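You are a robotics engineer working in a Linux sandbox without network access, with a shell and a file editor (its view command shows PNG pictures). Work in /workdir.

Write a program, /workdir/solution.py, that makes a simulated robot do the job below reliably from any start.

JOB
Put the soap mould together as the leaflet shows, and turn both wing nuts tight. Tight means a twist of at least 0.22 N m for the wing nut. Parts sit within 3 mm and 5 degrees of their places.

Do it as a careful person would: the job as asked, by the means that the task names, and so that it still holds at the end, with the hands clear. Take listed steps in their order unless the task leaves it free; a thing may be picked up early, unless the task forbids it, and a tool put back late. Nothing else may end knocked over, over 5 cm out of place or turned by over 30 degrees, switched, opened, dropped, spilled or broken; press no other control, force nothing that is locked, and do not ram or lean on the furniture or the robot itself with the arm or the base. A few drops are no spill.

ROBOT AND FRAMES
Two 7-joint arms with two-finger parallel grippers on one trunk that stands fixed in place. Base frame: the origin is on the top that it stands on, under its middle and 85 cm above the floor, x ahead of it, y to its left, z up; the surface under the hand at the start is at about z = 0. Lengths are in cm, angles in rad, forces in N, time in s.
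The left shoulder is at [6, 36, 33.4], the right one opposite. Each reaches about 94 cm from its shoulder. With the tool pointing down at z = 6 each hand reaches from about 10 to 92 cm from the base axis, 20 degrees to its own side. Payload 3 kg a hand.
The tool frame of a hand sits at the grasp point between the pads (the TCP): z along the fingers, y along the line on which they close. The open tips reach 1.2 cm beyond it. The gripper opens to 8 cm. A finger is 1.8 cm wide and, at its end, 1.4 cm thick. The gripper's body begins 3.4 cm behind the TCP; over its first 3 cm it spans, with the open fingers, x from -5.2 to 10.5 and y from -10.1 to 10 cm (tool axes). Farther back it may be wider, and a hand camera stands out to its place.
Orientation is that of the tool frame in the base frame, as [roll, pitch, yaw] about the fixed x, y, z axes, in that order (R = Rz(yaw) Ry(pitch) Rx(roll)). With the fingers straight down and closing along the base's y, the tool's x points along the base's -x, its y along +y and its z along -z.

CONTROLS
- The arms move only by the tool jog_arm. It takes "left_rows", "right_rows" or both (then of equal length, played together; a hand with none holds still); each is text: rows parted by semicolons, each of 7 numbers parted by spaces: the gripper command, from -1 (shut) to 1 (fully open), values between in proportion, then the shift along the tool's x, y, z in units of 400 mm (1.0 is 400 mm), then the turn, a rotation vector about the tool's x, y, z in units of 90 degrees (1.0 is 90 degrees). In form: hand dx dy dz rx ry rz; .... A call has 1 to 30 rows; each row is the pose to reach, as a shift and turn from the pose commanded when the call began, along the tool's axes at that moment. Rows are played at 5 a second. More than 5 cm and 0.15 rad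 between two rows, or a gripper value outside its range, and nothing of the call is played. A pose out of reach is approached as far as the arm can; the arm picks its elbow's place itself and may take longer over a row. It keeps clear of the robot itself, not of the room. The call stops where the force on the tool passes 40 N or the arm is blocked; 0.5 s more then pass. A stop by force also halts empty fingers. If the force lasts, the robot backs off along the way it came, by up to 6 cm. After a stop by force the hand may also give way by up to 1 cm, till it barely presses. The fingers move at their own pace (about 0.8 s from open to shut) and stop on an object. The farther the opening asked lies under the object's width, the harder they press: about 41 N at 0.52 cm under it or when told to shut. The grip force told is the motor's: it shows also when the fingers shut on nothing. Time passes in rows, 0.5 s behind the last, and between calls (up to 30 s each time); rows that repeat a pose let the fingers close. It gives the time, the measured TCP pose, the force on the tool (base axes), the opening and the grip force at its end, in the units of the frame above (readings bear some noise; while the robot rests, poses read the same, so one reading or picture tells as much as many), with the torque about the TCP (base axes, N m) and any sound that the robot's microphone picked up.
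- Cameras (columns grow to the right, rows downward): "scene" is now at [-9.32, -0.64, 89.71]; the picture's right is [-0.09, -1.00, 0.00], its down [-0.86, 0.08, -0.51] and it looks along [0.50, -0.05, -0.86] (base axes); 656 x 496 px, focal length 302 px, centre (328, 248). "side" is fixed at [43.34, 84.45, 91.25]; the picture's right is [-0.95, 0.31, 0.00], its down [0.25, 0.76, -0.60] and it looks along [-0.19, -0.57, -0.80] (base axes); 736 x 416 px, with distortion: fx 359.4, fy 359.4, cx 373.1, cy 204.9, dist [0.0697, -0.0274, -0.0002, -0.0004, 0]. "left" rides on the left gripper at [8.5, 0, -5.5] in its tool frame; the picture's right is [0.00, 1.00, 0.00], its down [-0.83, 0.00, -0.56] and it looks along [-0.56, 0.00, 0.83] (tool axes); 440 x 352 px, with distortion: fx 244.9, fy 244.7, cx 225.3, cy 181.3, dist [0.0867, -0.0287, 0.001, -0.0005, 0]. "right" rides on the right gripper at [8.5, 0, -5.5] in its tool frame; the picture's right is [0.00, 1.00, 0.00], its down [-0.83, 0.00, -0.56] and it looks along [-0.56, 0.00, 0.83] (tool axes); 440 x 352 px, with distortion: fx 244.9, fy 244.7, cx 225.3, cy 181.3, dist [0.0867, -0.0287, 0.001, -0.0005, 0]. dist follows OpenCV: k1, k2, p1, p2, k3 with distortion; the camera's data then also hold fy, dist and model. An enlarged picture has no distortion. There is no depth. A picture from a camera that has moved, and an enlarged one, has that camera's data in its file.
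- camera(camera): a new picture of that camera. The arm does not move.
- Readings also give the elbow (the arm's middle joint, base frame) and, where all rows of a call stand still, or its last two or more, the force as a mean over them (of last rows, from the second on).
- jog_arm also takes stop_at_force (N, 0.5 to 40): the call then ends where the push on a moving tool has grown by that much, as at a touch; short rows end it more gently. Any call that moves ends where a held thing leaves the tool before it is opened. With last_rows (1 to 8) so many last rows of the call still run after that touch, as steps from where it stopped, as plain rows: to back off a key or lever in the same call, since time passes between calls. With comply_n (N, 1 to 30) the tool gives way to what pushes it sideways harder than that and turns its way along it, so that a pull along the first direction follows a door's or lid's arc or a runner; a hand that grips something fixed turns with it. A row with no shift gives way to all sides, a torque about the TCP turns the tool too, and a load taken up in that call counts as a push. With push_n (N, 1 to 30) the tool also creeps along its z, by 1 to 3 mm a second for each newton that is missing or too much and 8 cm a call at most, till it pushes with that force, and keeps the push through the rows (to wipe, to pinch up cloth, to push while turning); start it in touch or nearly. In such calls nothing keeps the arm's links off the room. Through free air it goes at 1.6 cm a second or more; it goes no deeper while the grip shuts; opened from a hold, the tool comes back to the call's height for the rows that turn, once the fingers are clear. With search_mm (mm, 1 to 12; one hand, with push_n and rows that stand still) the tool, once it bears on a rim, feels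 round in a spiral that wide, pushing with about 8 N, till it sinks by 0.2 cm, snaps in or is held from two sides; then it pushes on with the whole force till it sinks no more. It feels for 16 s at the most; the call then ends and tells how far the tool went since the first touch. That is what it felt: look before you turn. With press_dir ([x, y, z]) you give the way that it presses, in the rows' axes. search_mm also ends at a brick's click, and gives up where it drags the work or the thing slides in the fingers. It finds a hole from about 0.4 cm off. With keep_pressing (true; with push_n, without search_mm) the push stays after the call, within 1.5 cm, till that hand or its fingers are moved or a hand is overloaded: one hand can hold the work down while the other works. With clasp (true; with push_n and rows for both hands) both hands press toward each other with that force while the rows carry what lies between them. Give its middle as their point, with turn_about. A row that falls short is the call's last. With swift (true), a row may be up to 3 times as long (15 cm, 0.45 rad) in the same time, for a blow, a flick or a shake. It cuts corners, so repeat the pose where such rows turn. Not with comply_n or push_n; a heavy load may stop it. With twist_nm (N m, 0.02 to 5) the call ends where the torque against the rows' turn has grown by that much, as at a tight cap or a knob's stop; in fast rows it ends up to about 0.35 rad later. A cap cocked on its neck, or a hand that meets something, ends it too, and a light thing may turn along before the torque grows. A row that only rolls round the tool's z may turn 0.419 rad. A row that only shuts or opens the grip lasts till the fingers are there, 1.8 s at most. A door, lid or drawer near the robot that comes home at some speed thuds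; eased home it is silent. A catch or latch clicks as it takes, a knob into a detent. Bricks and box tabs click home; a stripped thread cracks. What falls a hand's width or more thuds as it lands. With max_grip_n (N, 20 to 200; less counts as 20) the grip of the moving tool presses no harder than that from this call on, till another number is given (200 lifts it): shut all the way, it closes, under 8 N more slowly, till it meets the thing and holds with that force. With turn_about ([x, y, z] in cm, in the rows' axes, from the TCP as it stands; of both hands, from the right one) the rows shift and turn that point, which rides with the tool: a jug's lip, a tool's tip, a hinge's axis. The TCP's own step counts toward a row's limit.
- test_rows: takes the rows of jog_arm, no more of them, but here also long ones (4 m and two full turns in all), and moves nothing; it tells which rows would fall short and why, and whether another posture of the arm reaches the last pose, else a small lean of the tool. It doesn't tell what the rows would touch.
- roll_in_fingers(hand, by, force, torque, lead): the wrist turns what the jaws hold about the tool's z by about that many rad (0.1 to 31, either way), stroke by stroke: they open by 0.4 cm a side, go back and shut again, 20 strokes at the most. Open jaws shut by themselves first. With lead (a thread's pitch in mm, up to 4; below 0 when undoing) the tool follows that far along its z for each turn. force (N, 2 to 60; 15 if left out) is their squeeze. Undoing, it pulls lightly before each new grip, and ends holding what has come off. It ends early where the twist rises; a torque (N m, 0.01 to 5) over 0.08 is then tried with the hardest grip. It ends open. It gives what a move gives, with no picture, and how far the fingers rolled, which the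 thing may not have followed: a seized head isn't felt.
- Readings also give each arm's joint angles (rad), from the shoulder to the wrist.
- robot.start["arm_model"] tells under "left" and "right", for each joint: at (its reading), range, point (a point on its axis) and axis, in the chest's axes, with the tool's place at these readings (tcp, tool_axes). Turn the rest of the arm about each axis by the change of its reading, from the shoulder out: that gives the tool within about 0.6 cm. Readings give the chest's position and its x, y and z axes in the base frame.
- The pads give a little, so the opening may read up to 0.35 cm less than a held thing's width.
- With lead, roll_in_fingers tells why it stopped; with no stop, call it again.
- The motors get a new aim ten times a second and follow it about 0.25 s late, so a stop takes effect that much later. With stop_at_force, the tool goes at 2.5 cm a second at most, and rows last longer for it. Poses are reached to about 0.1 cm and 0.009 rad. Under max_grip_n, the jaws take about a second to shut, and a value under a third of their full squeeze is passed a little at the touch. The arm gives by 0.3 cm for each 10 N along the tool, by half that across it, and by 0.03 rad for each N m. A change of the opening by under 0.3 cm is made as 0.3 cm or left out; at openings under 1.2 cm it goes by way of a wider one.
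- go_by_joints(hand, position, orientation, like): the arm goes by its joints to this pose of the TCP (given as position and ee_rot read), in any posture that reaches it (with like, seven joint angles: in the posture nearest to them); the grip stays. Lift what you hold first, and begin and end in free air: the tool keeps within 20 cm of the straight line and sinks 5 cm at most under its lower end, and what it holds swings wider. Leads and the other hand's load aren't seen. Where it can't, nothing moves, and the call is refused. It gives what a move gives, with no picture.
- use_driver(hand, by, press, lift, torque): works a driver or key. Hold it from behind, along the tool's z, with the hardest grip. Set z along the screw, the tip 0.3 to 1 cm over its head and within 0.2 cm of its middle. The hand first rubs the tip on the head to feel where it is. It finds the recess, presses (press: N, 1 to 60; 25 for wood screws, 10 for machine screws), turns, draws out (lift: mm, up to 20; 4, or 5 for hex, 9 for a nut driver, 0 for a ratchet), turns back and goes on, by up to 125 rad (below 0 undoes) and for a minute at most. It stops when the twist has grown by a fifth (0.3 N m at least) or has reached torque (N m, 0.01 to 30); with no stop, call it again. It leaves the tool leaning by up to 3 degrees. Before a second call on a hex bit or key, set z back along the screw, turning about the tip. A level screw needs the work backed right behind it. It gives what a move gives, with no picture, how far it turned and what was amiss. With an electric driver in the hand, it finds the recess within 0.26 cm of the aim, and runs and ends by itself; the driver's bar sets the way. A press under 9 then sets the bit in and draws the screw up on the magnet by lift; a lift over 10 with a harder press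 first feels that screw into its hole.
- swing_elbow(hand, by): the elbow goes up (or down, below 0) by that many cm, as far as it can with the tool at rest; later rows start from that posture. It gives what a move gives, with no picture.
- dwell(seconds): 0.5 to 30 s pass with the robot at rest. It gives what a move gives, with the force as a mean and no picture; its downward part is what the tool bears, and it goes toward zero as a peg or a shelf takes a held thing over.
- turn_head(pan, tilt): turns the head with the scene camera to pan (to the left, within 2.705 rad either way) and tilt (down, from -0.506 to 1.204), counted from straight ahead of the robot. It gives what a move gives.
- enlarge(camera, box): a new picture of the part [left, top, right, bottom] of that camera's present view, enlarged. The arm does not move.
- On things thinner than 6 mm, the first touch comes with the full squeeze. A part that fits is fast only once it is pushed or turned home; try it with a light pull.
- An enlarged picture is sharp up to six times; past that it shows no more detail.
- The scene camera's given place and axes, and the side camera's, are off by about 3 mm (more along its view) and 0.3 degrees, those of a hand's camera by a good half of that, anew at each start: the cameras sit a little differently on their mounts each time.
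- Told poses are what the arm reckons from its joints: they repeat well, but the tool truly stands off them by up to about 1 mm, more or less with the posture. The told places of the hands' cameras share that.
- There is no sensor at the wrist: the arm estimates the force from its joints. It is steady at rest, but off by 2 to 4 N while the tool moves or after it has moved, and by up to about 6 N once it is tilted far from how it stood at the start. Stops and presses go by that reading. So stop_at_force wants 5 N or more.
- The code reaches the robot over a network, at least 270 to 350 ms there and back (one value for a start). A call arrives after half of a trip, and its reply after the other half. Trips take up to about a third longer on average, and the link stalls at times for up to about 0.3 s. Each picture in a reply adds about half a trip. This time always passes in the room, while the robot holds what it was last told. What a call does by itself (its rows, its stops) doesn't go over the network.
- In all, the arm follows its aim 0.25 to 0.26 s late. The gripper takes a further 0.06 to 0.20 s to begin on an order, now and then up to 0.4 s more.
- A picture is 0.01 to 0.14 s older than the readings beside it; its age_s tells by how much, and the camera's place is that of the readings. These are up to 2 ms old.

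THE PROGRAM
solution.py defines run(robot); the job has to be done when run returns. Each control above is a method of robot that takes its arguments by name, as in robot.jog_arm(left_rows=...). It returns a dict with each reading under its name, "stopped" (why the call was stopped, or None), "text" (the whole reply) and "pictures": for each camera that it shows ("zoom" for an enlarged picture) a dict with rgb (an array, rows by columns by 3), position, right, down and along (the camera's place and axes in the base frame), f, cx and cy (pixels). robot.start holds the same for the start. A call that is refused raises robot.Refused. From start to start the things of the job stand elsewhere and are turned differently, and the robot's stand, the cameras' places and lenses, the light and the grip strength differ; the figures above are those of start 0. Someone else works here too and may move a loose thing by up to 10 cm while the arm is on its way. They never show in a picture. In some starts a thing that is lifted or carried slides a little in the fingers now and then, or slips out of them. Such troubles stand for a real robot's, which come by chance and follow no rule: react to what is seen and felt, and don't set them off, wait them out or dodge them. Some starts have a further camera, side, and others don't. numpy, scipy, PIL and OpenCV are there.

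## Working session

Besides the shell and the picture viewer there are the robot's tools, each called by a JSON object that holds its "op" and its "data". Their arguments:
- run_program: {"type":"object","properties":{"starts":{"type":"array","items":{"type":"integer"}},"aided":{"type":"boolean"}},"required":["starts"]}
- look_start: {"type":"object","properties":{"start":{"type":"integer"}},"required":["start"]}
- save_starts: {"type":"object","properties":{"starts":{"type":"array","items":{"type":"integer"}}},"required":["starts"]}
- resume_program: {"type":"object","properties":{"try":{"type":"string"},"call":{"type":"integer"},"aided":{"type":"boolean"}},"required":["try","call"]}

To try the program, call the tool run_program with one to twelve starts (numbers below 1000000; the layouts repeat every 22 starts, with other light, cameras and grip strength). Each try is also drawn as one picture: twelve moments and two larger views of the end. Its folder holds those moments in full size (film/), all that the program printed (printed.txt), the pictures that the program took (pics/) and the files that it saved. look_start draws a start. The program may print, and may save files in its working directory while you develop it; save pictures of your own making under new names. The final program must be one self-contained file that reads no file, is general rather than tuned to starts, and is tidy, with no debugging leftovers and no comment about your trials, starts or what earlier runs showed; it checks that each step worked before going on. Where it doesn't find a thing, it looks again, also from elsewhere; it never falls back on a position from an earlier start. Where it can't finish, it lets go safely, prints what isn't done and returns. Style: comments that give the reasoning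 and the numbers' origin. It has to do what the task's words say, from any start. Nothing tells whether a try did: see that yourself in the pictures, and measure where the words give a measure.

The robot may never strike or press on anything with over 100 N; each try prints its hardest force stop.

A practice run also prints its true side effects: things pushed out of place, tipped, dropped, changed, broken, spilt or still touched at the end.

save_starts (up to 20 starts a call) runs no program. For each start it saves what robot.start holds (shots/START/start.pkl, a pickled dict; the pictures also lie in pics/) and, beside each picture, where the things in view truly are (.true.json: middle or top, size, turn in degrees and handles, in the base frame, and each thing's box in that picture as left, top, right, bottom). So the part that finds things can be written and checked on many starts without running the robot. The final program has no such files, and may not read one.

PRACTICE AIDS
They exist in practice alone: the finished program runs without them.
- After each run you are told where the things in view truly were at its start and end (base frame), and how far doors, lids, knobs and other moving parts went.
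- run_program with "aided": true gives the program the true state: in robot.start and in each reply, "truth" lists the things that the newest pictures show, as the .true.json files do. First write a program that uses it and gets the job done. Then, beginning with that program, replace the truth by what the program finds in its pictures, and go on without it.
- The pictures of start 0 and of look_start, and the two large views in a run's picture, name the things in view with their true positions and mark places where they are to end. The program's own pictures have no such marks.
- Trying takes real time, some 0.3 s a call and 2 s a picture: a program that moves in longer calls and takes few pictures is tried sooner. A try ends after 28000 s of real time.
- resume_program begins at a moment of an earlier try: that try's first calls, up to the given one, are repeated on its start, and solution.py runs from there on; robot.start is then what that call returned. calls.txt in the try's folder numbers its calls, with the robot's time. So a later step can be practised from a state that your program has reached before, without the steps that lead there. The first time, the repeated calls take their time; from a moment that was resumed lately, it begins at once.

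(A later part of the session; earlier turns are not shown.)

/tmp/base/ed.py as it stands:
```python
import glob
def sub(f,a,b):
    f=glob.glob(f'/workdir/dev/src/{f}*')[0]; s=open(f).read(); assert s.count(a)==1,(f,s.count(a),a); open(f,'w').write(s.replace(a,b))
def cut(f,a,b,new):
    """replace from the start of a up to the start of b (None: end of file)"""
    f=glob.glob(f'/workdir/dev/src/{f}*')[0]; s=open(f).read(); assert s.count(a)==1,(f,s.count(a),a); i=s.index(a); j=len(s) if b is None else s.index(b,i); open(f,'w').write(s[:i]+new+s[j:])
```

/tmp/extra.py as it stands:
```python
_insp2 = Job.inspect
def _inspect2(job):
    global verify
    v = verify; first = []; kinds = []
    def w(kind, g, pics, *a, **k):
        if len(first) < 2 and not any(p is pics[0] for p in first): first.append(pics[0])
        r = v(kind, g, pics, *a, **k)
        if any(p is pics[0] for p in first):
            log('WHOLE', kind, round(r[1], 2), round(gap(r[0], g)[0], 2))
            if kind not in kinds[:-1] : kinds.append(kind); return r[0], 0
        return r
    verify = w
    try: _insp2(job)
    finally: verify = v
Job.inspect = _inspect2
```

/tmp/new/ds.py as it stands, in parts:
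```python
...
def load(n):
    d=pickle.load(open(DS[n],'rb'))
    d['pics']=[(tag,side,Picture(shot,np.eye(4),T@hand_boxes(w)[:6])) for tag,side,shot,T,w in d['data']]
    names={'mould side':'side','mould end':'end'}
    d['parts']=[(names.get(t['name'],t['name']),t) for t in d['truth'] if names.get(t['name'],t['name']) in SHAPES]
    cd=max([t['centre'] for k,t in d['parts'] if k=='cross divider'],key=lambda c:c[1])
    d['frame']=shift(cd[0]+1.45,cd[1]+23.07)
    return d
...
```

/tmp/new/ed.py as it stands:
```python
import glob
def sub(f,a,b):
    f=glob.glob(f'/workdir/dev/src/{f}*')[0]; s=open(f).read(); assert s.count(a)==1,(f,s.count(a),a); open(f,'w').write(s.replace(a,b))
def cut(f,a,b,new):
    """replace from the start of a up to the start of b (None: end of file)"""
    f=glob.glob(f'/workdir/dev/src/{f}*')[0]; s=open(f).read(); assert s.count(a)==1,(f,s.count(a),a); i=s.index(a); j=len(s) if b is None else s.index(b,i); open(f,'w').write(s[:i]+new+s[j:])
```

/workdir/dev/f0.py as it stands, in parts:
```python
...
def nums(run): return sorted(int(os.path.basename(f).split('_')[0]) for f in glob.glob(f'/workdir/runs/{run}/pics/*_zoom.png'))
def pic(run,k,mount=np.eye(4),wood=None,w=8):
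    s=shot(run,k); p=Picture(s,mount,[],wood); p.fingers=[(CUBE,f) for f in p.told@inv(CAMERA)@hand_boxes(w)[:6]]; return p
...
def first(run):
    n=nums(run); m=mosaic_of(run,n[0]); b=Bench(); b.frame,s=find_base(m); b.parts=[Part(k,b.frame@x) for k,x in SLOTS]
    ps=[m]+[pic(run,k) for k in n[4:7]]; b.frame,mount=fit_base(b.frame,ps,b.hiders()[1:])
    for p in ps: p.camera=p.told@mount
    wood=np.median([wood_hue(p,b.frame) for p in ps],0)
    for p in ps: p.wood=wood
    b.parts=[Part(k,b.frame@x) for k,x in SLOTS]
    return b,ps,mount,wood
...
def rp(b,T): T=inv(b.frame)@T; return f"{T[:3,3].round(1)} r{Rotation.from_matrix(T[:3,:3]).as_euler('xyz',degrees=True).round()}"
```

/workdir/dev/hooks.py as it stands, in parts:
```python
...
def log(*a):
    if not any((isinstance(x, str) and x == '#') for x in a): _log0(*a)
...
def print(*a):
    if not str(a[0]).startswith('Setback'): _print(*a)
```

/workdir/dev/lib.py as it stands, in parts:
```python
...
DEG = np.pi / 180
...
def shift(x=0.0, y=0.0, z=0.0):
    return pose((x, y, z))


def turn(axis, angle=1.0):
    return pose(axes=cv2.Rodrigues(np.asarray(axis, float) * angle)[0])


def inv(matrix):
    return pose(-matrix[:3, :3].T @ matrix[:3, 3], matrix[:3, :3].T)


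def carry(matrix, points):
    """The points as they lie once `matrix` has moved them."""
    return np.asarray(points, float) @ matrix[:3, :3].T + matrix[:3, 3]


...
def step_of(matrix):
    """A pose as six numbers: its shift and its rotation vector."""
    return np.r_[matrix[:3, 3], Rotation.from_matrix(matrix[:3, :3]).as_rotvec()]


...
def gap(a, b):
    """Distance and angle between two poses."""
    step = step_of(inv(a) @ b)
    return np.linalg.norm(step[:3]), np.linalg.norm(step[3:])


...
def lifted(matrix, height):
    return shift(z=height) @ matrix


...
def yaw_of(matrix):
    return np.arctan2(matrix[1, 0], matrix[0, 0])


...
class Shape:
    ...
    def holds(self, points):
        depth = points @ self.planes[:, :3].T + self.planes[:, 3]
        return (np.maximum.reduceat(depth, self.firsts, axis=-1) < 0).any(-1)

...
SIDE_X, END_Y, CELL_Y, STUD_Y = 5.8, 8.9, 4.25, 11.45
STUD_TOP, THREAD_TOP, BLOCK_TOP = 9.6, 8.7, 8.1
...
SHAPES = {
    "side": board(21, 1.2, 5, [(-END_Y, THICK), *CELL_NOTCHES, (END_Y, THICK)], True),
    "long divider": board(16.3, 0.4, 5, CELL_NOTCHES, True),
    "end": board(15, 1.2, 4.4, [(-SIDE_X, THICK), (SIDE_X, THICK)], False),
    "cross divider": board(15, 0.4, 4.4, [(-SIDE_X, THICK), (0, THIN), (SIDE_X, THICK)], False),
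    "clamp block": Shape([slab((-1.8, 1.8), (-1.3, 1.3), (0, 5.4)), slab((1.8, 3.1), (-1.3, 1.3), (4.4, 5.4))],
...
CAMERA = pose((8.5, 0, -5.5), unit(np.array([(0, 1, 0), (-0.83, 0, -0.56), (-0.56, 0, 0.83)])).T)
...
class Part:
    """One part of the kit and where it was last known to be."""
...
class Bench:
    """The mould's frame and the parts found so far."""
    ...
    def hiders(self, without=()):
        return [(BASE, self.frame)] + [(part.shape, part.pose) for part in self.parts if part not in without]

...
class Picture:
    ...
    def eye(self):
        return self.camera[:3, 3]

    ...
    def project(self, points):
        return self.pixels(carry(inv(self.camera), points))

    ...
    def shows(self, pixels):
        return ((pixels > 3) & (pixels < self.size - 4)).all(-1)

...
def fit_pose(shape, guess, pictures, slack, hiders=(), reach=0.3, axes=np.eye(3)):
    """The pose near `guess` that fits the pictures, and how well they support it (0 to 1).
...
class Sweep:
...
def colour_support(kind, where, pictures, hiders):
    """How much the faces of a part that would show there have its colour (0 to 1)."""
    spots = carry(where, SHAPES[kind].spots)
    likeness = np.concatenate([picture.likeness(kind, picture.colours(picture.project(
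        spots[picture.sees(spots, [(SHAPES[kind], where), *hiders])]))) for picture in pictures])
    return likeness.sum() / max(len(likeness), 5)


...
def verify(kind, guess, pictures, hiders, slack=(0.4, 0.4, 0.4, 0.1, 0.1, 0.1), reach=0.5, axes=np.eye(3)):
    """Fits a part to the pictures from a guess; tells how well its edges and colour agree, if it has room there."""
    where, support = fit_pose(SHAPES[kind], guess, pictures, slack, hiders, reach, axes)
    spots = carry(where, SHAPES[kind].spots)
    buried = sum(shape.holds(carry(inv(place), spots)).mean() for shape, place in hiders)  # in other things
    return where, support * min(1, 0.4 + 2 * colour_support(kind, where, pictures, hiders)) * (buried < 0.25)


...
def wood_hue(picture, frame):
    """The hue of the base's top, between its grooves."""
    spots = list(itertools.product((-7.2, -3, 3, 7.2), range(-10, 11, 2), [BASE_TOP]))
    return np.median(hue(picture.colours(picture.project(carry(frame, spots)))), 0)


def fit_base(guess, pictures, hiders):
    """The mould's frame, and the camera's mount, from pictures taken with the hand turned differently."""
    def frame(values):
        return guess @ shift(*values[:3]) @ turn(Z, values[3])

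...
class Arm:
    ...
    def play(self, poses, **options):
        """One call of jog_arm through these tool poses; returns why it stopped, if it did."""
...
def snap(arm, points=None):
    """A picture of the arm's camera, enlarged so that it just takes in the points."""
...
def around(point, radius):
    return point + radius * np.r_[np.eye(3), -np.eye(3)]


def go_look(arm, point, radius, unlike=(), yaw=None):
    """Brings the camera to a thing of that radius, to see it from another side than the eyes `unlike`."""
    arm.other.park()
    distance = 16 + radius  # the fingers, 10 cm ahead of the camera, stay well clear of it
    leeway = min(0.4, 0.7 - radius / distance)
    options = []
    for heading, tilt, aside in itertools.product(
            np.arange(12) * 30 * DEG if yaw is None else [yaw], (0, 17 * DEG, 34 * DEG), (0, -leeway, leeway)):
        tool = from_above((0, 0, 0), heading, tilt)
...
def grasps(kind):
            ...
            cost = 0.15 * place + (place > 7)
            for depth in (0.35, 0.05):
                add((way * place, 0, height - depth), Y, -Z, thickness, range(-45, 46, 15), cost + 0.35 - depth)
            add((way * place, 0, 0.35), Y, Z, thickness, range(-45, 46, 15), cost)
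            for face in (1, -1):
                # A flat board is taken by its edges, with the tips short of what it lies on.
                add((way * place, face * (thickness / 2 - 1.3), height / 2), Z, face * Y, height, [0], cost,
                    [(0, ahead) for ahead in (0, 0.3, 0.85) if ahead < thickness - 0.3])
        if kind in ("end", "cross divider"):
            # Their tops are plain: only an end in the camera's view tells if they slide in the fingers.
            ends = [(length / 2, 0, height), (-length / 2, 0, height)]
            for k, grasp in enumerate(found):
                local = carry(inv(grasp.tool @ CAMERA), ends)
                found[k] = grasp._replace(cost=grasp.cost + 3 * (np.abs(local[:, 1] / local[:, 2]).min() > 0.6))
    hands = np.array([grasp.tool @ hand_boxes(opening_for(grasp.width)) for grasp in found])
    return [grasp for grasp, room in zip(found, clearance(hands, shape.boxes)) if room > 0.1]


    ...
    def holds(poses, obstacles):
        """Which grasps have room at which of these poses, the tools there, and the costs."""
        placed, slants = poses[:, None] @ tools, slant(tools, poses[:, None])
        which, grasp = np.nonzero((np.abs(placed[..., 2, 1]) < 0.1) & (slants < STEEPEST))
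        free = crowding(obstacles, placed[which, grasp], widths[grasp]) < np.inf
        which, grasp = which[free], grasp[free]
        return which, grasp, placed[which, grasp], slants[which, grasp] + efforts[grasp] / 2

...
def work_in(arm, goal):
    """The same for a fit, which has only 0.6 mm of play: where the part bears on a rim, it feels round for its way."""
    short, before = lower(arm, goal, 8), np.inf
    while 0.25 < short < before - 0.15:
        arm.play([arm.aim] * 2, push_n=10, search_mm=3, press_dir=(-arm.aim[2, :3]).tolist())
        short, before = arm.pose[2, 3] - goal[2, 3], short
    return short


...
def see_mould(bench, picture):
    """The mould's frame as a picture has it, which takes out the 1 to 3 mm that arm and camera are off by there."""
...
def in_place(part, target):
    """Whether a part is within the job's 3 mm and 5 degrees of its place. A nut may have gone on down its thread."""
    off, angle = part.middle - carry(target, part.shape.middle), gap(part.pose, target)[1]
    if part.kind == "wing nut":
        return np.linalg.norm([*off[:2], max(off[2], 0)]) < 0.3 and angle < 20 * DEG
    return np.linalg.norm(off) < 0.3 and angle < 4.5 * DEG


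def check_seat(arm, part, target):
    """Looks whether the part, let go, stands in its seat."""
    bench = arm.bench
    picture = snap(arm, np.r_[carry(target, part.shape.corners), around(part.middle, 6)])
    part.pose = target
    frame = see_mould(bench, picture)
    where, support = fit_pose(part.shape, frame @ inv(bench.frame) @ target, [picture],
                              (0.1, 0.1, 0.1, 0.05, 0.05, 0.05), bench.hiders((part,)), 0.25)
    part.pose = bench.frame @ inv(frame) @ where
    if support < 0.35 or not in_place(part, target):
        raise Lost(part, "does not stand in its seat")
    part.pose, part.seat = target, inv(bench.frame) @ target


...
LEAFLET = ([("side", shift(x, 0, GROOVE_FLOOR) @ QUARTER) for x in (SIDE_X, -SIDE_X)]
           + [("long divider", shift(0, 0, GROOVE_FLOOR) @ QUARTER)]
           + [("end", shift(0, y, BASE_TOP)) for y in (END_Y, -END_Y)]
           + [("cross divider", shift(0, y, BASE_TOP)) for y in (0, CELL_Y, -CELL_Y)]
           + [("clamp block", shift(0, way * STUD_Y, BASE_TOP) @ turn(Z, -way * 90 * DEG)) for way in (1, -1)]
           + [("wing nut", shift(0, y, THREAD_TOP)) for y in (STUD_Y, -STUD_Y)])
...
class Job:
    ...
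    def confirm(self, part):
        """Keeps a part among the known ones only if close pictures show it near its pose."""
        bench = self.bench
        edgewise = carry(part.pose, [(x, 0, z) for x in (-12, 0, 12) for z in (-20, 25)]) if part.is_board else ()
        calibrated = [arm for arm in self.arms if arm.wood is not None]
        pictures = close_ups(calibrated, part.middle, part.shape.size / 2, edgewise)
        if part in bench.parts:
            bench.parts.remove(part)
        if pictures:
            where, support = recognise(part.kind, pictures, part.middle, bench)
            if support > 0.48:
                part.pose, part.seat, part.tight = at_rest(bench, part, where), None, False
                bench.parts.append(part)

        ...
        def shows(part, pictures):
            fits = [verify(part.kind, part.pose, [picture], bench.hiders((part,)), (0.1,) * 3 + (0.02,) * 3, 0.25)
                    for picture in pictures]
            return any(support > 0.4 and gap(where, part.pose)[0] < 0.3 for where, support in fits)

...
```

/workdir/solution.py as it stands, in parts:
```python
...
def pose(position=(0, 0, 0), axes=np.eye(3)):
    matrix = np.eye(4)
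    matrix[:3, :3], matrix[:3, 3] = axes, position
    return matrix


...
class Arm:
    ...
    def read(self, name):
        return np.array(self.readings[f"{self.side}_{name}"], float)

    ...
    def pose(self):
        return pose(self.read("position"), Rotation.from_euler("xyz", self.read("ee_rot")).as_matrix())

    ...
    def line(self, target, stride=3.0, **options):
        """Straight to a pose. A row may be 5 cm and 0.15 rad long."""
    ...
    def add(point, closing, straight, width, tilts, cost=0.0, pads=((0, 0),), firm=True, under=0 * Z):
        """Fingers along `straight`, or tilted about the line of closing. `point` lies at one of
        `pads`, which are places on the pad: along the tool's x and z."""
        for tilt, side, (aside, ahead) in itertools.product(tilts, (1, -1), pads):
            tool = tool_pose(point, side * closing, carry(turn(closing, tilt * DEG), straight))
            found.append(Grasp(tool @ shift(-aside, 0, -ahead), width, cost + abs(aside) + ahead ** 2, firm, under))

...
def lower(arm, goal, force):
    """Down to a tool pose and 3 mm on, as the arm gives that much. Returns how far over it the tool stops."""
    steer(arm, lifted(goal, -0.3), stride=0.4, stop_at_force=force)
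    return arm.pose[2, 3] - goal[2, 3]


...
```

View /tmp/a.png

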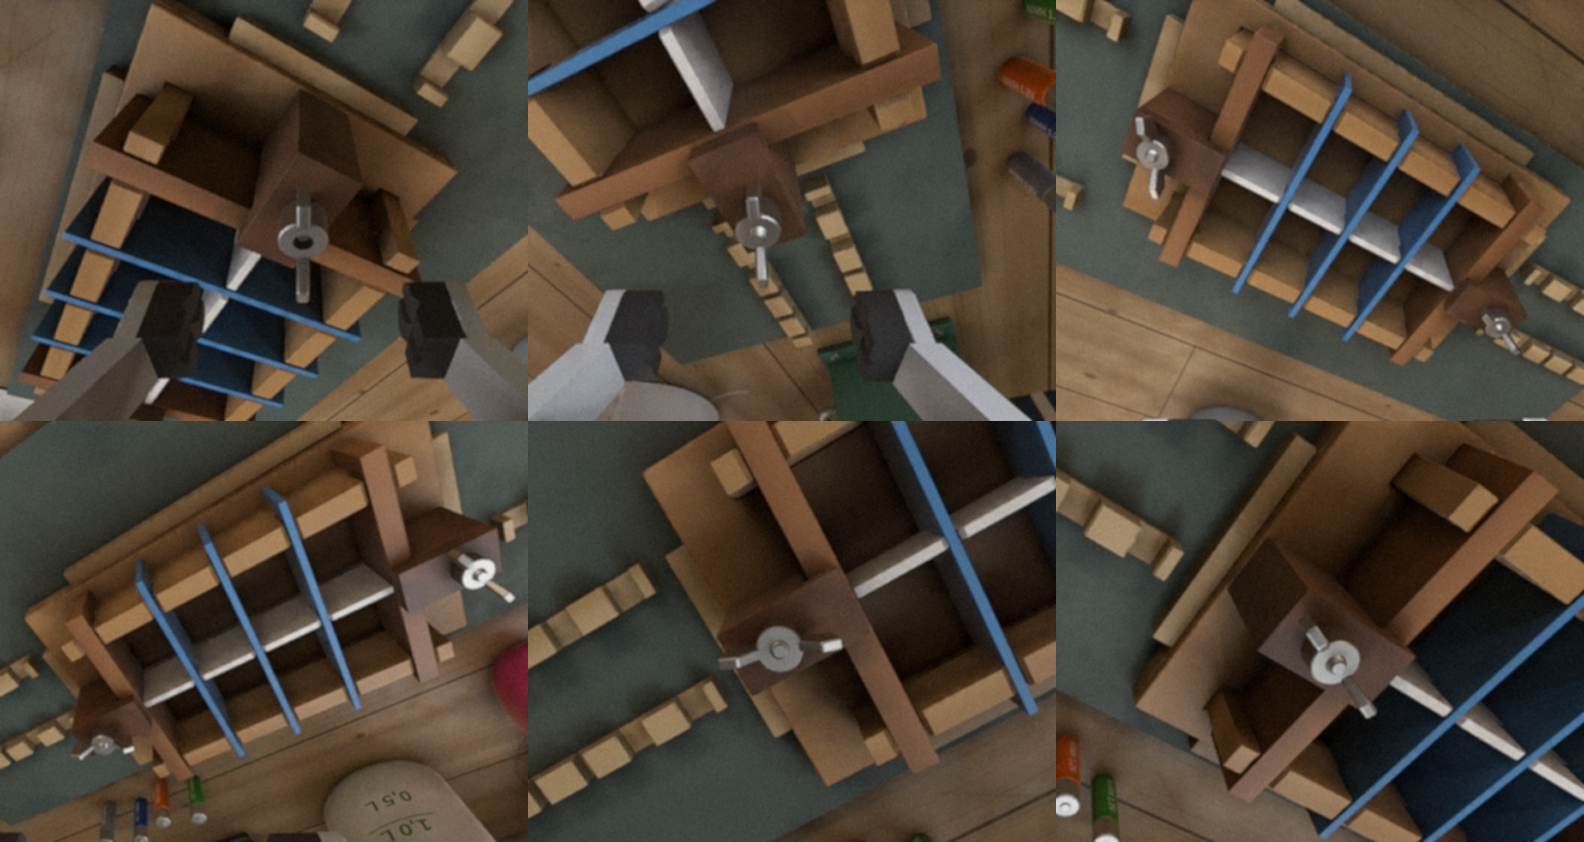

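```bash
cd /workdir && cat > dev/g3.py <<'EOF'
from f0 import *
import json
run='056_start202'; b,ps,ml,wl=first(run)
n=nums(run); print(n)
def side(k): 
    return json.load(open(f'/workdir/runs/{run}/pics/{k:03d}_zoom.json'))
print(side(702).keys())
EOF
dev/py dev/g3.py; grep -c . runs/056_start202/calls.txt; ls runs/056_start202; grep -n enlarge runs/056_start202/calls.txt | tail -14
```

```text
[6, 7, 8, 9, 12, 14, 17, 20, 23, 25, 28, 30, 33, 35, 38, 46, 48, 51, 55, 66, 68, 71, 78, 83, 94, 97, 99, 106, 110, 120, 122, 125, 132, 141, 151, 153, 155, 161, 165, 174, 176, 178, 184, 187, 196, 198, 200, 206, 210, 220, 222, 225, 227, 229, 230, 231, 232, 234, 237, 241, 255, 257, 261, 269, 271, 273, 279, 283, 291, 294, 303, 305, 307, 312, 315, 324, 326, 328, 333, 343, 354, 356, 358, 363, 366, 368, 370, 372, 376, 386, 388, 392, 399, 406, 409, 413, 423, 430, 433, 436, 444, 446, 449, 454, 462, 540, 549, 559, 561, 564, 572, 579, 581, 584, 595, 602, 605, 609, 617, 619, 621, 626, 630, 702, 704, 706, 708, 710]
dict_keys(['position', 'right', 'down', 'along', 'f', 'cx', 'cy', 'age_s'])
652
calls.txt
film
film.png
pics
printed.txt
solution.py
538:538 1100.8 s enlarge
545:545 1111.6 s enlarge
548:548 1118.7 s enlarge
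552:552 1128.0 s enlarge
560:560 1141.5 s enlarge
562:562 1143.4 s enlarge
564:564 1145.4 s enlarge
569:569 1152.5 s enlarge
572:572 1157.8 s enlarge
642:642 1307.0 s enlarge
644:644 1310.1 s enlarge
646:646 1315.0 s enlarge
648:648 1318.7 s enlarge
650:650 1322.0 s enlarge
```

```bash
cd /workdir && cat > dev/g3.py <<'EOF'
from f0 import *
run='056_start202'; b,ps,ml,wl=first(run)
n=nums(run)
# find right arm calibration pictures: try triples
def cal(ks):
    pr=[pic(run,k) for k in ks]; _,mr=fit_base(b.frame,pr,b.hiders()[1:])
    for p in pr: p.camera=p.told@mr
    return mr,np.median([wood_hue(p,b.frame) for p in pr],0)
mr,wr=cal((48,51,55)); print(step_of(ml).round(3),step_of(mr).round(3),wl,wr)
b.parts=[]
for k,s in LEAFLET[:10]:
    p=Part(k,b.frame@s); p.seat=s; b.parts.append(p)
sh=SHAPES['wing nut']; ims=[]
for name,(m,w) in (('L',(ml,wl)),('R',(mr,wr))):
  for k in (540,702,704,706,708,710):
    p=pic(run,k,m,w,5.4); fr=see_mould(b,p); p.camera=b.frame@inv(fr)@p.camera
    for y in (STUD_Y,-STUD_Y):
        if not p.shows(p.project(carry(b.frame,(0,y,9)))): continue
        res=[]
        for yaw in range(0,180,10):
            g=b.frame@shift(0,y,BLOCK_TOP)@turn(Z,yaw*DEG)
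            w1,s=fit_pose(sh,g,[p],(.1,.1,.1,.02,.02,.15),b.hiders(),.25); res.append((s,w1))
        s,w1=max(res,key=lambda r:r[0])
        print(name,k,y,round(s,2),rp(b,w1),'colour',round(colour_support('wing nut',w1,[p],b.hiders()),2), 'fr',step_of(inv(b.frame)@fr)[:3].round(2))
EOF
dev/py dev/g3.py
```

```text
[-0.01 -0.12 -0.03  0.    0.   -0.  ] [-0.1  -0.04 -0.54  0.    0.   -0.  ] [ 0.25 -0.38] [ 0.25 -0.38]
L 540 11.45 0.75 [ 0.  11.5  8. ] r[-0.  0. 28.] colour 0.38 fr [-0.35 -0.19 -0.41]
L 702 -11.45 0.58 [  0.  -11.4   8.1] r[ 1. -0. 72.] colour 0.37 fr [-0.07  0.    0.03]
L 704 11.45 0.65 [ 0.  11.5  8.1] r[ 0. -0. 28.] colour 0.29 fr [-0.05 -0.11 -0.  ]
L 704 -11.45 0.53 [  0.1 -11.4   8. ] r[ 0.  0. 71.] colour 0.51 fr [-0.05 -0.11 -0.  ]
L 706 11.45 0.72 [ 0.  11.5  8.1] r[ 1. -0. 28.] colour 0.41 fr [-0.04 -0.07 -0.  ]
L 706 -11.45 0.64 [  0.1 -11.4   8.1] r[-0. -0. 70.] colour 0.26 fr [-0.04 -0.07 -0.  ]
L 708 -11.45 0.65 [  0.1 -11.4   8.1] r[ 0. -0. 72.] colour 0.26 fr [-0.05 -0.05 -0.01]
L 710 -11.45 0.62 [  0.  -11.4   8.1] r[-0.  0. 70.] colour 0.35 fr [-0.15 -0.09  0.03]
R 540 11.45 0.75 [ 0.  11.5  8. ] r[-0.  0. 28.] colour 0.4 fr [-0.2  -0.07  0.04]
R 702 -11.45 0.59 [  0.  -11.5   8.1] r[ 1.  0. 72.] colour 0.39 fr [-0.08  0.16  0.36]
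R 704 11.45 0.64 [-0.  11.5  8.1] r[ 0. -0. 28.] colour 0.3 fr [ 0.02 -0.01  0.34]
R 704 -11.45 0.53 [  0.1 -11.5   8.1] r[ 0.  0. 71.] colour 0.54 fr [ 0.02 -0.01  0.34]
R 706 11.45 0.7 [ 0.  11.5  8.1] r[ 1. -0. 28.] colour 0.42 fr [-0.17 -0.02  0.35]
R 706 -11.45 0.64 [  0.1 -11.4   8.1] r[-0. -0. 70.] colour 0.28 fr [-0.17 -0.02  0.35]
R 708 -11.45 0.65 [  0.1 -11.5   8.1] r[ 1.  0. 71.] colour 0.25 fr [-0.08 -0.08  0.23]
R 710 -11.45 0.62 [  0.1 -11.4   8.1] r[-0. -0. 70.] colour 0.37 fr [-0.28 -0.18  0.44]
```

```bash
cd /workdir && cat >> dev/g3.py <<'EOF'
print()
for name,(m,w) in (('L',(ml,wl)),('R',(mr,wr))):
    p=pic(run,702,m,w,5.4); tool=p.told@inv(CAMERA); print('tool',rp(b,tool))
    fr=see_mould(b,p); stud=fr@shift(0,-STUD_Y)
    fits=[fit_pose(sh,stud@shift(z=h)@turn(Z,yaw_of(tool)+off*DEG),[p],(0.03,0.03,0.2,0.01,0.01,0.2),b.hiders(),0.3) for h in (BLOCK_TOP,THREAD_TOP) for off in (0,-15,15)]
    for w1,s in fits: print('  ',name,round(s,2),rp(b,b.frame@inv(fr)@w1))
    w1=b.frame@inv(fr)@max(fits,key=lambda f:f[1])[0]
    for k in (704,706,708,710):
        q=pic(run,k,m,w,5.4); q.camera=b.frame@inv(see_mould(b,q))@q.camera
        w2,s=verify('wing nut',w1,[q],b.hiders(),(0.1,)*3+(0.02,)*3,.25); print('    ',k,round(s,2),rp(b,w2),np.round(gap(w2,w1),2))
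EOF
dev/py dev/g3.py | tail -24
```

```text
R 710 -11.45 0.62 [  0.1 -11.4   8.1] r[-0. -0. 70.] colour 0.37 fr [-0.28 -0.18  0.44]

tool [ -0.2 -11.7  13.2] r[180.   0.  65.]
   L 0.56 [  0.  -11.5   8. ] r[ 0. -0. 70.]
   L 0.45 [  0.  -11.5   8.1] r[ 0. -0. 54.]
   L 0.39 [  0.  -11.5   8. ] r[-0.  0. 80.]
   L 0.36 [  0.  -11.5   8.9] r[ 0. -0. 70.]
   L 0.31 [ -0.  -11.5   8.8] r[-0. -0. 58.]
   L 0.36 [ -0.  -11.4   8.5] r[-0.  0. 78.]
     704 0.53 [  0.  -11.5   8. ] r[ 0.  0. 70.] [0.03 0.01]
     706 0.62 [  0.1 -11.4   8. ] r[-0. -0. 70.] [0.1  0.01]
     708 0.6 [  0.1 -11.4   8.1] r[ 1.  0. 71.] [0.05 0.02]
     710 0.62 [  0.  -11.4   8.1] r[ 0.  0. 70.] [0.06 0.01]
tool [ -0.2 -11.7  13.2] r[180.   0.  65.]
   R 0.52 [  0.  -11.5   8.1] r[ 0. -0. 70.]
   R 0.42 [  0.  -11.5   8.1] r[-0. -0. 53.]
   R 0.38 [  0.  -11.5   8.1] r[-0. -0. 80.]
   R 0.38 [ -0.1 -11.4   8.6] r[-0.  0. 66.]
   R 0.31 [  0.  -11.5   8.6] r[-0.  0. 56.]
   R 0.35 [ -0.  -11.4   8.6] r[-0.  0. 78.]
     704 0.54 [  0.1 -11.5   8.1] r[ 0.  0. 71.] [0.03 0.01]
     706 0.61 [  0.1 -11.4   8.1] r[-0.  0. 70.] [0.06 0.01]
     708 0.58 [  0.1 -11.5   8.1] r[ 1.  0. 71.] [0.03 0.02]
     710 0.62 [  0.  -11.5   8.1] r[ 0.  0. 70.] [0.02 0.  ]
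```

```bash
cd /workdir && cat > dev/g4.py <<'EOF'
from f0 import *
b=Bench(); b.frame=np.eye(4)
for k,s in LEAFLET[:10]:
    p=Part(k,b.frame@s); p.seat=s; b.parts.append(p)
sh=SHAPES['wing nut']; print(len(sh.spots))
for z in (8.2,8.1,8.05,8.0,7.95,7.9,7.85,7.8):
    print(z,[round(sum(shape.holds(carry(inv(place),carry(shift(0,-STUD_Y,z)@turn(Z,a*DEG),sh.spots))).mean() for shape,place in b.hiders()),3) for a in (0,30,70,90)])
EOF
dev/py dev/g4.py; sed -n 1,60p dev/mk.py
```

```text
116
8.2 [np.float64(0.103), np.float64(0.103), np.float64(0.103), np.float64(0.103)]
8.1 [np.float64(0.207), np.float64(0.207), np.float64(0.207), np.float64(0.207)]
8.05 [np.float64(0.207), np.float64(0.207), np.float64(0.207), np.float64(0.207)]
8.0 [np.float64(0.207), np.float64(0.207), np.float64(0.207), np.float64(0.207)]
7.95 [np.float64(0.276), np.float64(0.276), np.float64(0.276), np.float64(0.276)]
7.9 [np.float64(0.276), np.float64(0.276), np.float64(0.276), np.float64(0.276)]
7.85 [np.float64(0.276), np.float64(0.276), np.float64(0.276), np.float64(0.276)]
7.8 [np.float64(0.293), np.float64(0.293), np.float64(0.293), np.float64(0.293)]
"""mk.py [run_folder call]... [extra.py]: builds solution.py with the trace (and states to resume from)"""
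import sys,glob,pickle,base64
src=''.join(open(f).read() for f in sorted(glob.glob('/workdir/dev/src/*.py')))
open('/workdir/dev/lib.py','w').write(src)
tr=open('/workdir/dev/trace.py').read().replace('#HOOKS',open('/workdir/dev/hooks.py').read())
a=sys.argv[1:]; out=[]
if len(a)%2: tr=tr.replace('_run = run',open(a.pop()).read()+'\n_run = run')
for run,n in zip(a[::2],map(int,a[1::2])):
    d=pickle.load(open(f'/workdir/runs/{run}/tape.pkl','rb')); k=d['resume'][0] if d['resume'] else 0; t=0
    for name,_,r in d['tape'][1:]:
        if k>=n: break
        if isinstance(r,dict): k+=1; t=r.get('t',t)
    out.append((n,base64.b64encode(d['states'][n]),t))
if out: tr=tr.replace('RESUMES = []',f'RESUMES = {out!r}')
open('/workdir/solution.py','w').write(src+tr)
```

```bash
cd /workdir && cat > /tmp/edit.py <<'EOF'
from ed import *
sub('35','''    spots = carry(where, SHAPES[kind].spots)
    buried = sum(shape.holds(carry(inv(place), spots)).mean() for shape, place in hiders)  # in other things
''','''    spots = carry(lifted(where, 0.2), SHAPES[kind].spots)  # a fit may sink that far into what the part rests on
    buried = sum(shape.holds(carry(inv(place), spots)).mean() for shape, place in hiders)
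''')
sub('60','''        if kind in ("end", "cross divider"):
            # Their tops are plain: only an end in the camera's view tells if they slide in the fingers.
''','''        if kind != "side":
            # Their tops are plain or thin: only an end in the camera's view tells if they slide in the fingers.
''')
sub('70','''        arm.play([arm.aim] * 2, push_n=10, search_mm=3, press_dir=(-arm.aim[2, :3]).tolist())
''','''        if not arm.play([arm.aim] * 2, push_n=10, search_mm=3, press_dir=(-arm.aim[2, :3]).tolist()):
            break  # no way in was felt: if the tool has sunk, the part has only turned in the fingers
''')
sub('70','''    return np.linalg.norm(off) < 0.3 and angle < 4.5 * DEG
''','''    # A board with one end on the rim of its groove, 6 mm up, may be as near as that, and yet topple.
    raised = carry(part.pose - target, part.shape.corners)[:, 2].max()
    return np.linalg.norm(off) < 0.3 and angle < 4.5 * DEG and raised < 0.4
''')
sub('70','''    bench = arm.bench
    picture = snap(arm, np.r_[carry(target, part.shape.corners), around(part.middle, 6)])
    part.pose = target
    frame = see_mould(bench, picture)
    where, support = fit_pose(part.shape, frame @ inv(bench.frame) @ target, [picture],
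                              (0.1, 0.1, 0.1, 0.05, 0.05, 0.05), bench.hiders((part,)), 0.25)
''','''    bench, guesses = arm.bench, [target]
    if part.kind in ("side", "long divider"):
        # Only a look from the side tells whether it is down in its groove or has one end on the rim.
        go_look(arm, part.middle, part.shape.size / 2, edgewise(part))
        guesses += [target @ shift(0.3 * way, 0, 0.3) @ turn(Y, -0.6 * way / part.shape.size) for way in (1, -1)]
    picture = snap(arm, np.r_[carry(target, part.shape.corners), around(part.middle, 6)])
    part.pose = target
    frame = see_mould(bench, picture)
    fits = [fit_pose(part.shape, frame @ inv(bench.frame) @ guess, [picture],
                     (0.1, 0.1, 0.1, 0.05, 0.05, 0.05), bench.hiders((part,)), 0.25) for guess in guesses]
    where, support = max(fits, key=lambda fit: fit[1])
''')
sub('55','''def go_look(''','''def edgewise(part):
    """Places from which a board shows little more than an edge."""
    return carry(part.pose, [(x, 0, z) for x in (-12, 0, 12) for z in (-20, 25)]) if part.is_board else ()


def go_look(''')
sub('80','''        edgewise = carry(part.pose, [(x, 0, z) for x in (-12, 0, 12) for z in (-20, 25)]) if part.is_board else ()
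''','')
sub('80','''part.shape.size / 2, edgewise)''','''part.shape.size / 2, edgewise(part))''')
EOF
PYTHONPATH=dev:$PYTHONPATH python /tmp/edit.py && diff -r dev/src dev/src_bak_055; cat dev/trace.py; cat dev/hooks.py
```

```text
diff -r dev/src/35_search.py dev/src_bak_055/35_search.py
155,156c155,156
<     spots = carry(lifted(where, 0.2), SHAPES[kind].spots)  # a fit may sink that far into what the part rests on
<     buried = sum(shape.holds(carry(inv(place), spots)).mean() for shape, place in hiders)
---
>     spots = carry(where, SHAPES[kind].spots)
>     buried = sum(shape.holds(carry(inv(place), spots)).mean() for shape, place in hiders)  # in other things
diff -r dev/src/55_eyes.py dev/src_bak_055/55_eyes.py
44,48d43
< def edgewise(part):
<     """Places from which a board shows little more than an edge."""
<     return carry(part.pose, [(x, 0, z) for x in (-12, 0, 12) for z in (-20, 25)]) if part.is_board else ()
< 
< 
diff -r dev/src/60_plans.py dev/src_bak_055/60_plans.py
67,68c67,68
<         if kind != "side":
<             # Their tops are plain or thin: only an end in the camera's view tells if they slide in the fingers.
---
>         if kind in ("end", "cross divider"):
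>             # Their tops are plain: only an end in the camera's view tells if they slide in the fingers.
diff -r dev/src/70_hands.py dev/src_bak_055/70_hands.py
28,29c28
<         if not arm.play([arm.aim] * 2, push_n=10, search_mm=3, press_dir=(-arm.aim[2, :3]).tolist()):
<             break  # no way in was felt: if the tool has sunk, the part has only turned in the fingers
---
>         arm.play([arm.aim] * 2, push_n=10, search_mm=3, press_dir=(-arm.aim[2, :3]).tolist())
231,233c230
<     # A board with one end on the rim of its groove, 6 mm up, may be as near as that, and yet topple.
<     raised = carry(part.pose - target, part.shape.corners)[:, 2].max()
<     return np.linalg.norm(off) < 0.3 and angle < 4.5 * DEG and raised < 0.4
---
>     return np.linalg.norm(off) < 0.3 and angle < 4.5 * DEG
238,242c235
<     bench, guesses = arm.bench, [target]
<     if part.kind in ("side", "long divider"):
<         # Only a look from the side tells whether it is down in its groove or has one end on the rim.
<         go_look(arm, part.middle, part.shape.size / 2, edgewise(part))
<         guesses += [target @ shift(0.3 * way, 0, 0.3) @ turn(Y, -0.6 * way / part.shape.size) for way in (1, -1)]
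---
>     bench = arm.bench
246,248c239,240
<     fits = [fit_pose(part.shape, frame @ inv(bench.frame) @ guess, [picture],
<                      (0.1, 0.1, 0.1, 0.05, 0.05, 0.05), bench.hiders((part,)), 0.25) for guess in guesses]
<     where, support = max(fits, key=lambda fit: fit[1])
---
>     where, support = fit_pose(part.shape, frame @ inv(bench.frame) @ target, [picture],
>                               (0.1, 0.1, 0.1, 0.05, 0.05, 0.05), bench.hiders((part,)), 0.25)
diff -r dev/src/80_job.py dev/src_bak_055/80_job.py
77a78
>         edgewise = carry(part.pose, [(x, 0, z) for x in (-12, 0, 12) for z in (-20, 25)]) if part.is_board else ()
79c80
<         pictures = close_ups(calibrated, part.middle, part.shape.size / 2, edgewise(part))
---
>         pictures = close_ups(calibrated, part.middle, part.shape.size / 2, edgewise)


# ---------------- dev only ----------------
import pickle as _pk, time as _tm, traceback as _tb, base64 as _b64
np.set_printoptions(suppress=True, precision=2, linewidth=200)
_LOG = []; _TAPE = []; _STATES = {}; _N = [0]; _D = [0]; _TRUTH = [None]; _T = [0]; _JOB = [None]
RESUMES = []
def log(*a):
    _LOG.append(f"{_N[0]:4d} {_T[0]:6.1f} " + "  " * _D[0] + " ".join(str(x) for x in a))
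class _Rec:
    def __init__(s, r): s._r = r; s.start = r.start; s.Refused = r.Refused
    def __getattr__(s, name):
        def call(**k):
            try: rep = getattr(s._r, name)(**k)
            except s.Refused as e:
                log('REFUSED', name, e); _TAPE.append((name, k, str(e))); raise
            _N[0] += 1; _T[0] = rep.get('t', _T[0])
            if rep.get('truth'): _TRUTH[0] = rep['truth']
            c = dict(rep)
            if c.get('pictures'): c['pictures'] = {n: dict(p, rgb=cv2.imencode('.png', np.ascontiguousarray(p['rgb']))[1]) for n, p in c['pictures'].items()}
            _TAPE.append((name, k, c))
            if name not in ('enlarge', 'camera', 'test_rows'):
                side = k.get('hand') or ('left' if 'left_rows' in k else 'right')
                o = {a: (np.round(b, 2).tolist() if not isinstance(b, str) else b) for a, b in k.items() if a not in ('left_rows', 'right_rows', 'hand', 'position', 'orientation', 'like')}
                extra = [l for l in rep['text'].split('\n') if any(w in l.lower() for w in ('sound', 'microphone', 'felt', 'sank', 'search'))]
                log('.', name[:3], side[0], np.array(rep[side + '_position']), 'F', np.array(rep[side + '_wrist_force']), 'M', np.array(rep[side + '_torque']), 'w', rep[side + '_gripper_width'], o or '', (rep['stopped'] or '')[:90].replace('the force on the tool changed by as much as was asked','TOUCH'), extra or '')
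            return rep
        return call
def _p(T):
    J = _JOB[0]
    if J is not None and J.bench.frame is not None: T = inv(J.bench.frame) @ T
    return f"{T[:3,3]} r{Rotation.from_matrix(T[:3,:3]).as_euler('xyz',degrees=True).round(1)}"
def _wrap(name, before=None, after=None, owner=None):
    f = getattr(owner, name) if owner else globals()[name]
    def g(*a, **k):
        if before: log(name, before(*a, **k))
        _D[0] += bool(before); t0 = _tm.process_time()
        try: r = f(*a, **k)
        finally: _D[0] -= bool(before)
        if after: log(name, '->', after(r, *a, **k), f'{_tm.process_time()-t0:.1f}s')
        return r
    setattr(owner, name, g) if owner else globals().__setitem__(name, g)
def _tl(T): return round(np.arctan2(T[2, 0], -T[2, 2]) / DEG)
def _plan(p, *a, **k):
    if p is None: return 'NONE'
    return f"{p.arm.side} {p.part.kind} c{p.cost:.1f} at{p.grasp.tool[:3,3]} w{p.grasp.width:.2f} tilt {_tl(p.part.pose@p.grasp.tool)}->{_tl(p.target@p.grasp.tool)} from {_p(p.part.pose)} to {_p(p.target)}"
def _state(job):
    return _pk.dumps(dict(frame=job.bench.frame, parts=[{k: v for k, v in p.__dict__.items() if k != 'shape'} for p in job.bench.parts],
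        arms={a.side: dict(mount=a.mount, wood=a.wood, aim=a.aim, opening=a.opening) for a in job.arms}))
def _restore(job, s):
    s = _pk.loads(s); job.bench.frame = s['frame']; job.bench.parts = []
    for d in s['parts']:
        p = Part(d['kind'], d['pose']); p.__dict__.update(d); job.bench.parts.append(p)
    for a in job.arms: a.__dict__.update(s['arms'][a.side])
def _mark(job, *a):
    if not any(arm.held for arm in job.arms): _STATES[_N[0]] = _state(job)
    return 'STATE ' + ' '.join(x if isinstance(x, str) else getattr(x, 'kind', None) or str(x[:3, 3]) for x in a)
_FITS = []; _PICS = {}; _KEEP = []; _SEATS = {}
def _conv(x):
    if isinstance(x, Picture):
        if not hasattr(x, 'no'): x.no = len(_PICS); _PICS[x.no] = cv2.imencode('.jpg', x.rgb.round().astype(np.uint8), [cv2.IMWRITE_JPEG_QUALITY, 98, cv2.IMWRITE_JPEG_SAMPLING_FACTOR, cv2.IMWRITE_JPEG_SAMPLING_FACTOR_444])[1]
        return dict(PIC=x.no, v={k: (v if k != 'fingers' else [f for _, f in v]) for k, v in x.__dict__.items() if k != 'rgb'})
    if isinstance(x, Shape):
        return dict(SHAPE=([n for n in SHAPES if SHAPES[n] is x] + [n for n, v in globals().items() if v is x] + [_SEATS.get(id(x))])[0])
    if isinstance(x, Bench): return dict(BENCH=(x.frame, x.stand, [{k: v for k, v in p.__dict__.items() if k != 'shape'} for p in x.parts]))
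    if isinstance(x, (list, tuple)): return [_conv(y) for y in x]
    return x
def _record(name):
    f = globals()[name]
    def g(*a, **k):
        c = _conv(a) if not _Q[0] else None
        r = f(*a, **k)
        if c is not None: _FITS.append((_N[0], name, c, {n: _conv(v) for n, v in k.items()}, _conv(r), _TRUTH[0]))
        return r
    globals()[name] = g
_assembly = assembly
def assembly(seats):
    s = _assembly(seats); _SEATS[id(s)] = seats; return s
#HOOKS
_run = run
def run(robot):
    _TAPE.append(('start', {}, robot.start))
    init = Job.__init__; RESUME = min(RESUMES, key=lambda r: abs(r[2] - robot.start.get('t', 0))) if RESUMES and robot.start.get('t', 1) > 0.5 else None
    if RESUME:
        robot.start['pictures'] = {c: robot.camera(camera=c)['pictures'][c] for c in ('left', 'right')}
        RESUME = (RESUME[0] + 2,) + RESUME[1:]
    def _init(job, r):
        init(job, r); _JOB[0] = job
        if RESUME:
            _N[0] = RESUME[0]; _restore(job, _b64.b64decode(RESUME[1])); job.survey = lambda: None
    Job.__init__ = _init
    try: _run(_Rec(robot))
    except Exception: log(_tb.format_exc()); print(_tb.format_exc()[-600:])
    finally:
        open('log.txt', 'w').write('\n'.join(_LOG) + '\n')
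        _pk.dump(dict(tape=_TAPE, states=_STATES, fits=_FITS, pics=_PICS, resume=RESUME), open('tape.pkl', 'wb'))
        print('calls', _N[0], 't', _T[0], 'cpu', round(_tm.process_time()), 'MB', __import__('resource').getrusage(0).ru_maxrss // 1024)
_Q = [0]
def _quiet(name):
    f = globals()[name]
    def g(*a, **k):
        _Q[0] += 1
        try: return f(*a, **k)
        finally: _Q[0] -= 1
    globals()[name] = g
_quiet('recognise'); _quiet('verify'); _quiet('sightings')
for _n in ('recognise', 'sightings', 'verify', 'fit_pose'): _record(_n)
_wrap('recognise', lambda kind, pics, point, b: f"{kind} {point}", lambda r, *a: f"{r[1]:.2f} {_p(r[0])}")
_wrap('sightings', lambda kind, *a, **k: kind, lambda r, *a, **k: [(w[:3, 3].round(1).tolist(), round(float(s), 2)) for w, s in r[:5]])
_wrap('take', _plan)
for _n in ('put_in', 'set_down'): _wrap(_n, lambda arm, t: _p(t))
_wrap('hand_over', lambda a, b: _plan(a) + ' => ' + _plan(b))
_wrap('check_seat', lambda *a: '', lambda r, arm, part, t: 'ok')
_wrap('tighten', lambda arms, nut: _mark(_JOB[0], nut))
_wrap('spin', None, lambda r, arm, angle, *a, **k: f"{angle/DEG:.0f}: roll {arm.roll/DEG:.0f} {str(r)[:70]}" if k or r else '#')
_wrap('calibrate', lambda arm, *a: arm.side, lambda r, arm, *a: f"{arm.bench.frame[:3,3]} {yaw_of(arm.bench.frame)/DEG:.2f} {step_of(arm.mount)*[1,1,1,57,57,57]}")
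_wrap('put_back', lambda arm: '')
_wrap('lower', None, lambda r, *a, **k: f"{r:.2f}")
_wrap('look_at_hold', None, lambda r, arm, *a, **k: f"{step_of(arm.grasp.tool @ arm.hold)*[1,1,1,57,57,57]}")
_wrap('fit_pose', None, lambda r, shape, guess, *a, **k: f"{([n for n in SHAPES if SHAPES[n] is shape]+['MOULD'])[0]} {r[1]:.2f} {_p(r[0])} moved {step_of(inv(guess)@r[0])*[1,1,1,57,57,57]}" if not _Q[0] else '#')
_wrap('fit_next', _mark, None, Job)
_wrap('recover', lambda j, s: f"SETBACK {s}", None, Job)
_log0 = log
def log(*a):
    if not any((isinstance(x, str) and x == '#') for x in a): _log0(*a)
_wrap('route', None, lambda r, *a, **k: '#' if r else f'NONE {k}', Arm)
_insp = Job.inspect
def _inspect(job):
    global verify
    v = verify; out = []
    def w(kind, g, *a, **k):
        r = v(kind, g, *a, **k); out.append(f"{kind[:5]} {r[1]:.2f}/{gap(r[0], g)[0]:.2f}"); return r
    verify = w
    try: _insp(job)
    finally: verify = v; log('INSPECT', ' '.join(out))
Job.inspect = _inspect
_wrap('drag', _plan)
for _n in ('plan_detour', 'plan_drag', 'plan_rescue'): _wrap(_n, None, lambda r, *a: 'NONE' if r is None else f'c{r.cost:.1f}')
_print = print
def print(*a):
    if not str(a[0]).startswith('Setback'): _print(*a)
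```

```bash
cd /workdir && cat > dev/x_rim.py <<'EOF'
LEAFLET[:] = LEAFLET[:3]
_w = work_in; _seen = set(); _rng = random.Random()
def work_in(arm, goal):
    part = arm.held
    if id(part) not in _seen:
        _seen.add(id(part)); d = _rng.choice([-.5, -.3, -.2, .2, .3, .5])
        along = (arm.pose @ arm.hold)[:3, 0]
        arm.line(pose(d * along) @ arm.aim)
        s = lower(arm, pose(d * along) @ goal, 8); log('FORCED', d, s); return 0
    return _w(arm, goal)
_ip = in_place
def in_place(part, target):
    r = _ip(part, target)
    if gap(part.pose, target)[0] < 2 and gap(part.pose, target)[1] < 1:
        log('IN_PLACE', part.kind, r, (step_of(inv(target) @ part.pose) * [1, 1, 1, 57, 57, 57]), 'TRUTH', [(t.get('name'), t.get('middle')) for t in (_TRUTH[0] or []) if 'middle' in t and np.linalg.norm(np.array(t['middle']) - part.middle) < 2], 'seat', carry(target, part.shape.middle))
    return r
EOF
python dev/mk.py dev/x_rim.py && python -c "import ast;ast.parse(open('/workdir/solution.py').read())"
```

```text
(no output)
```

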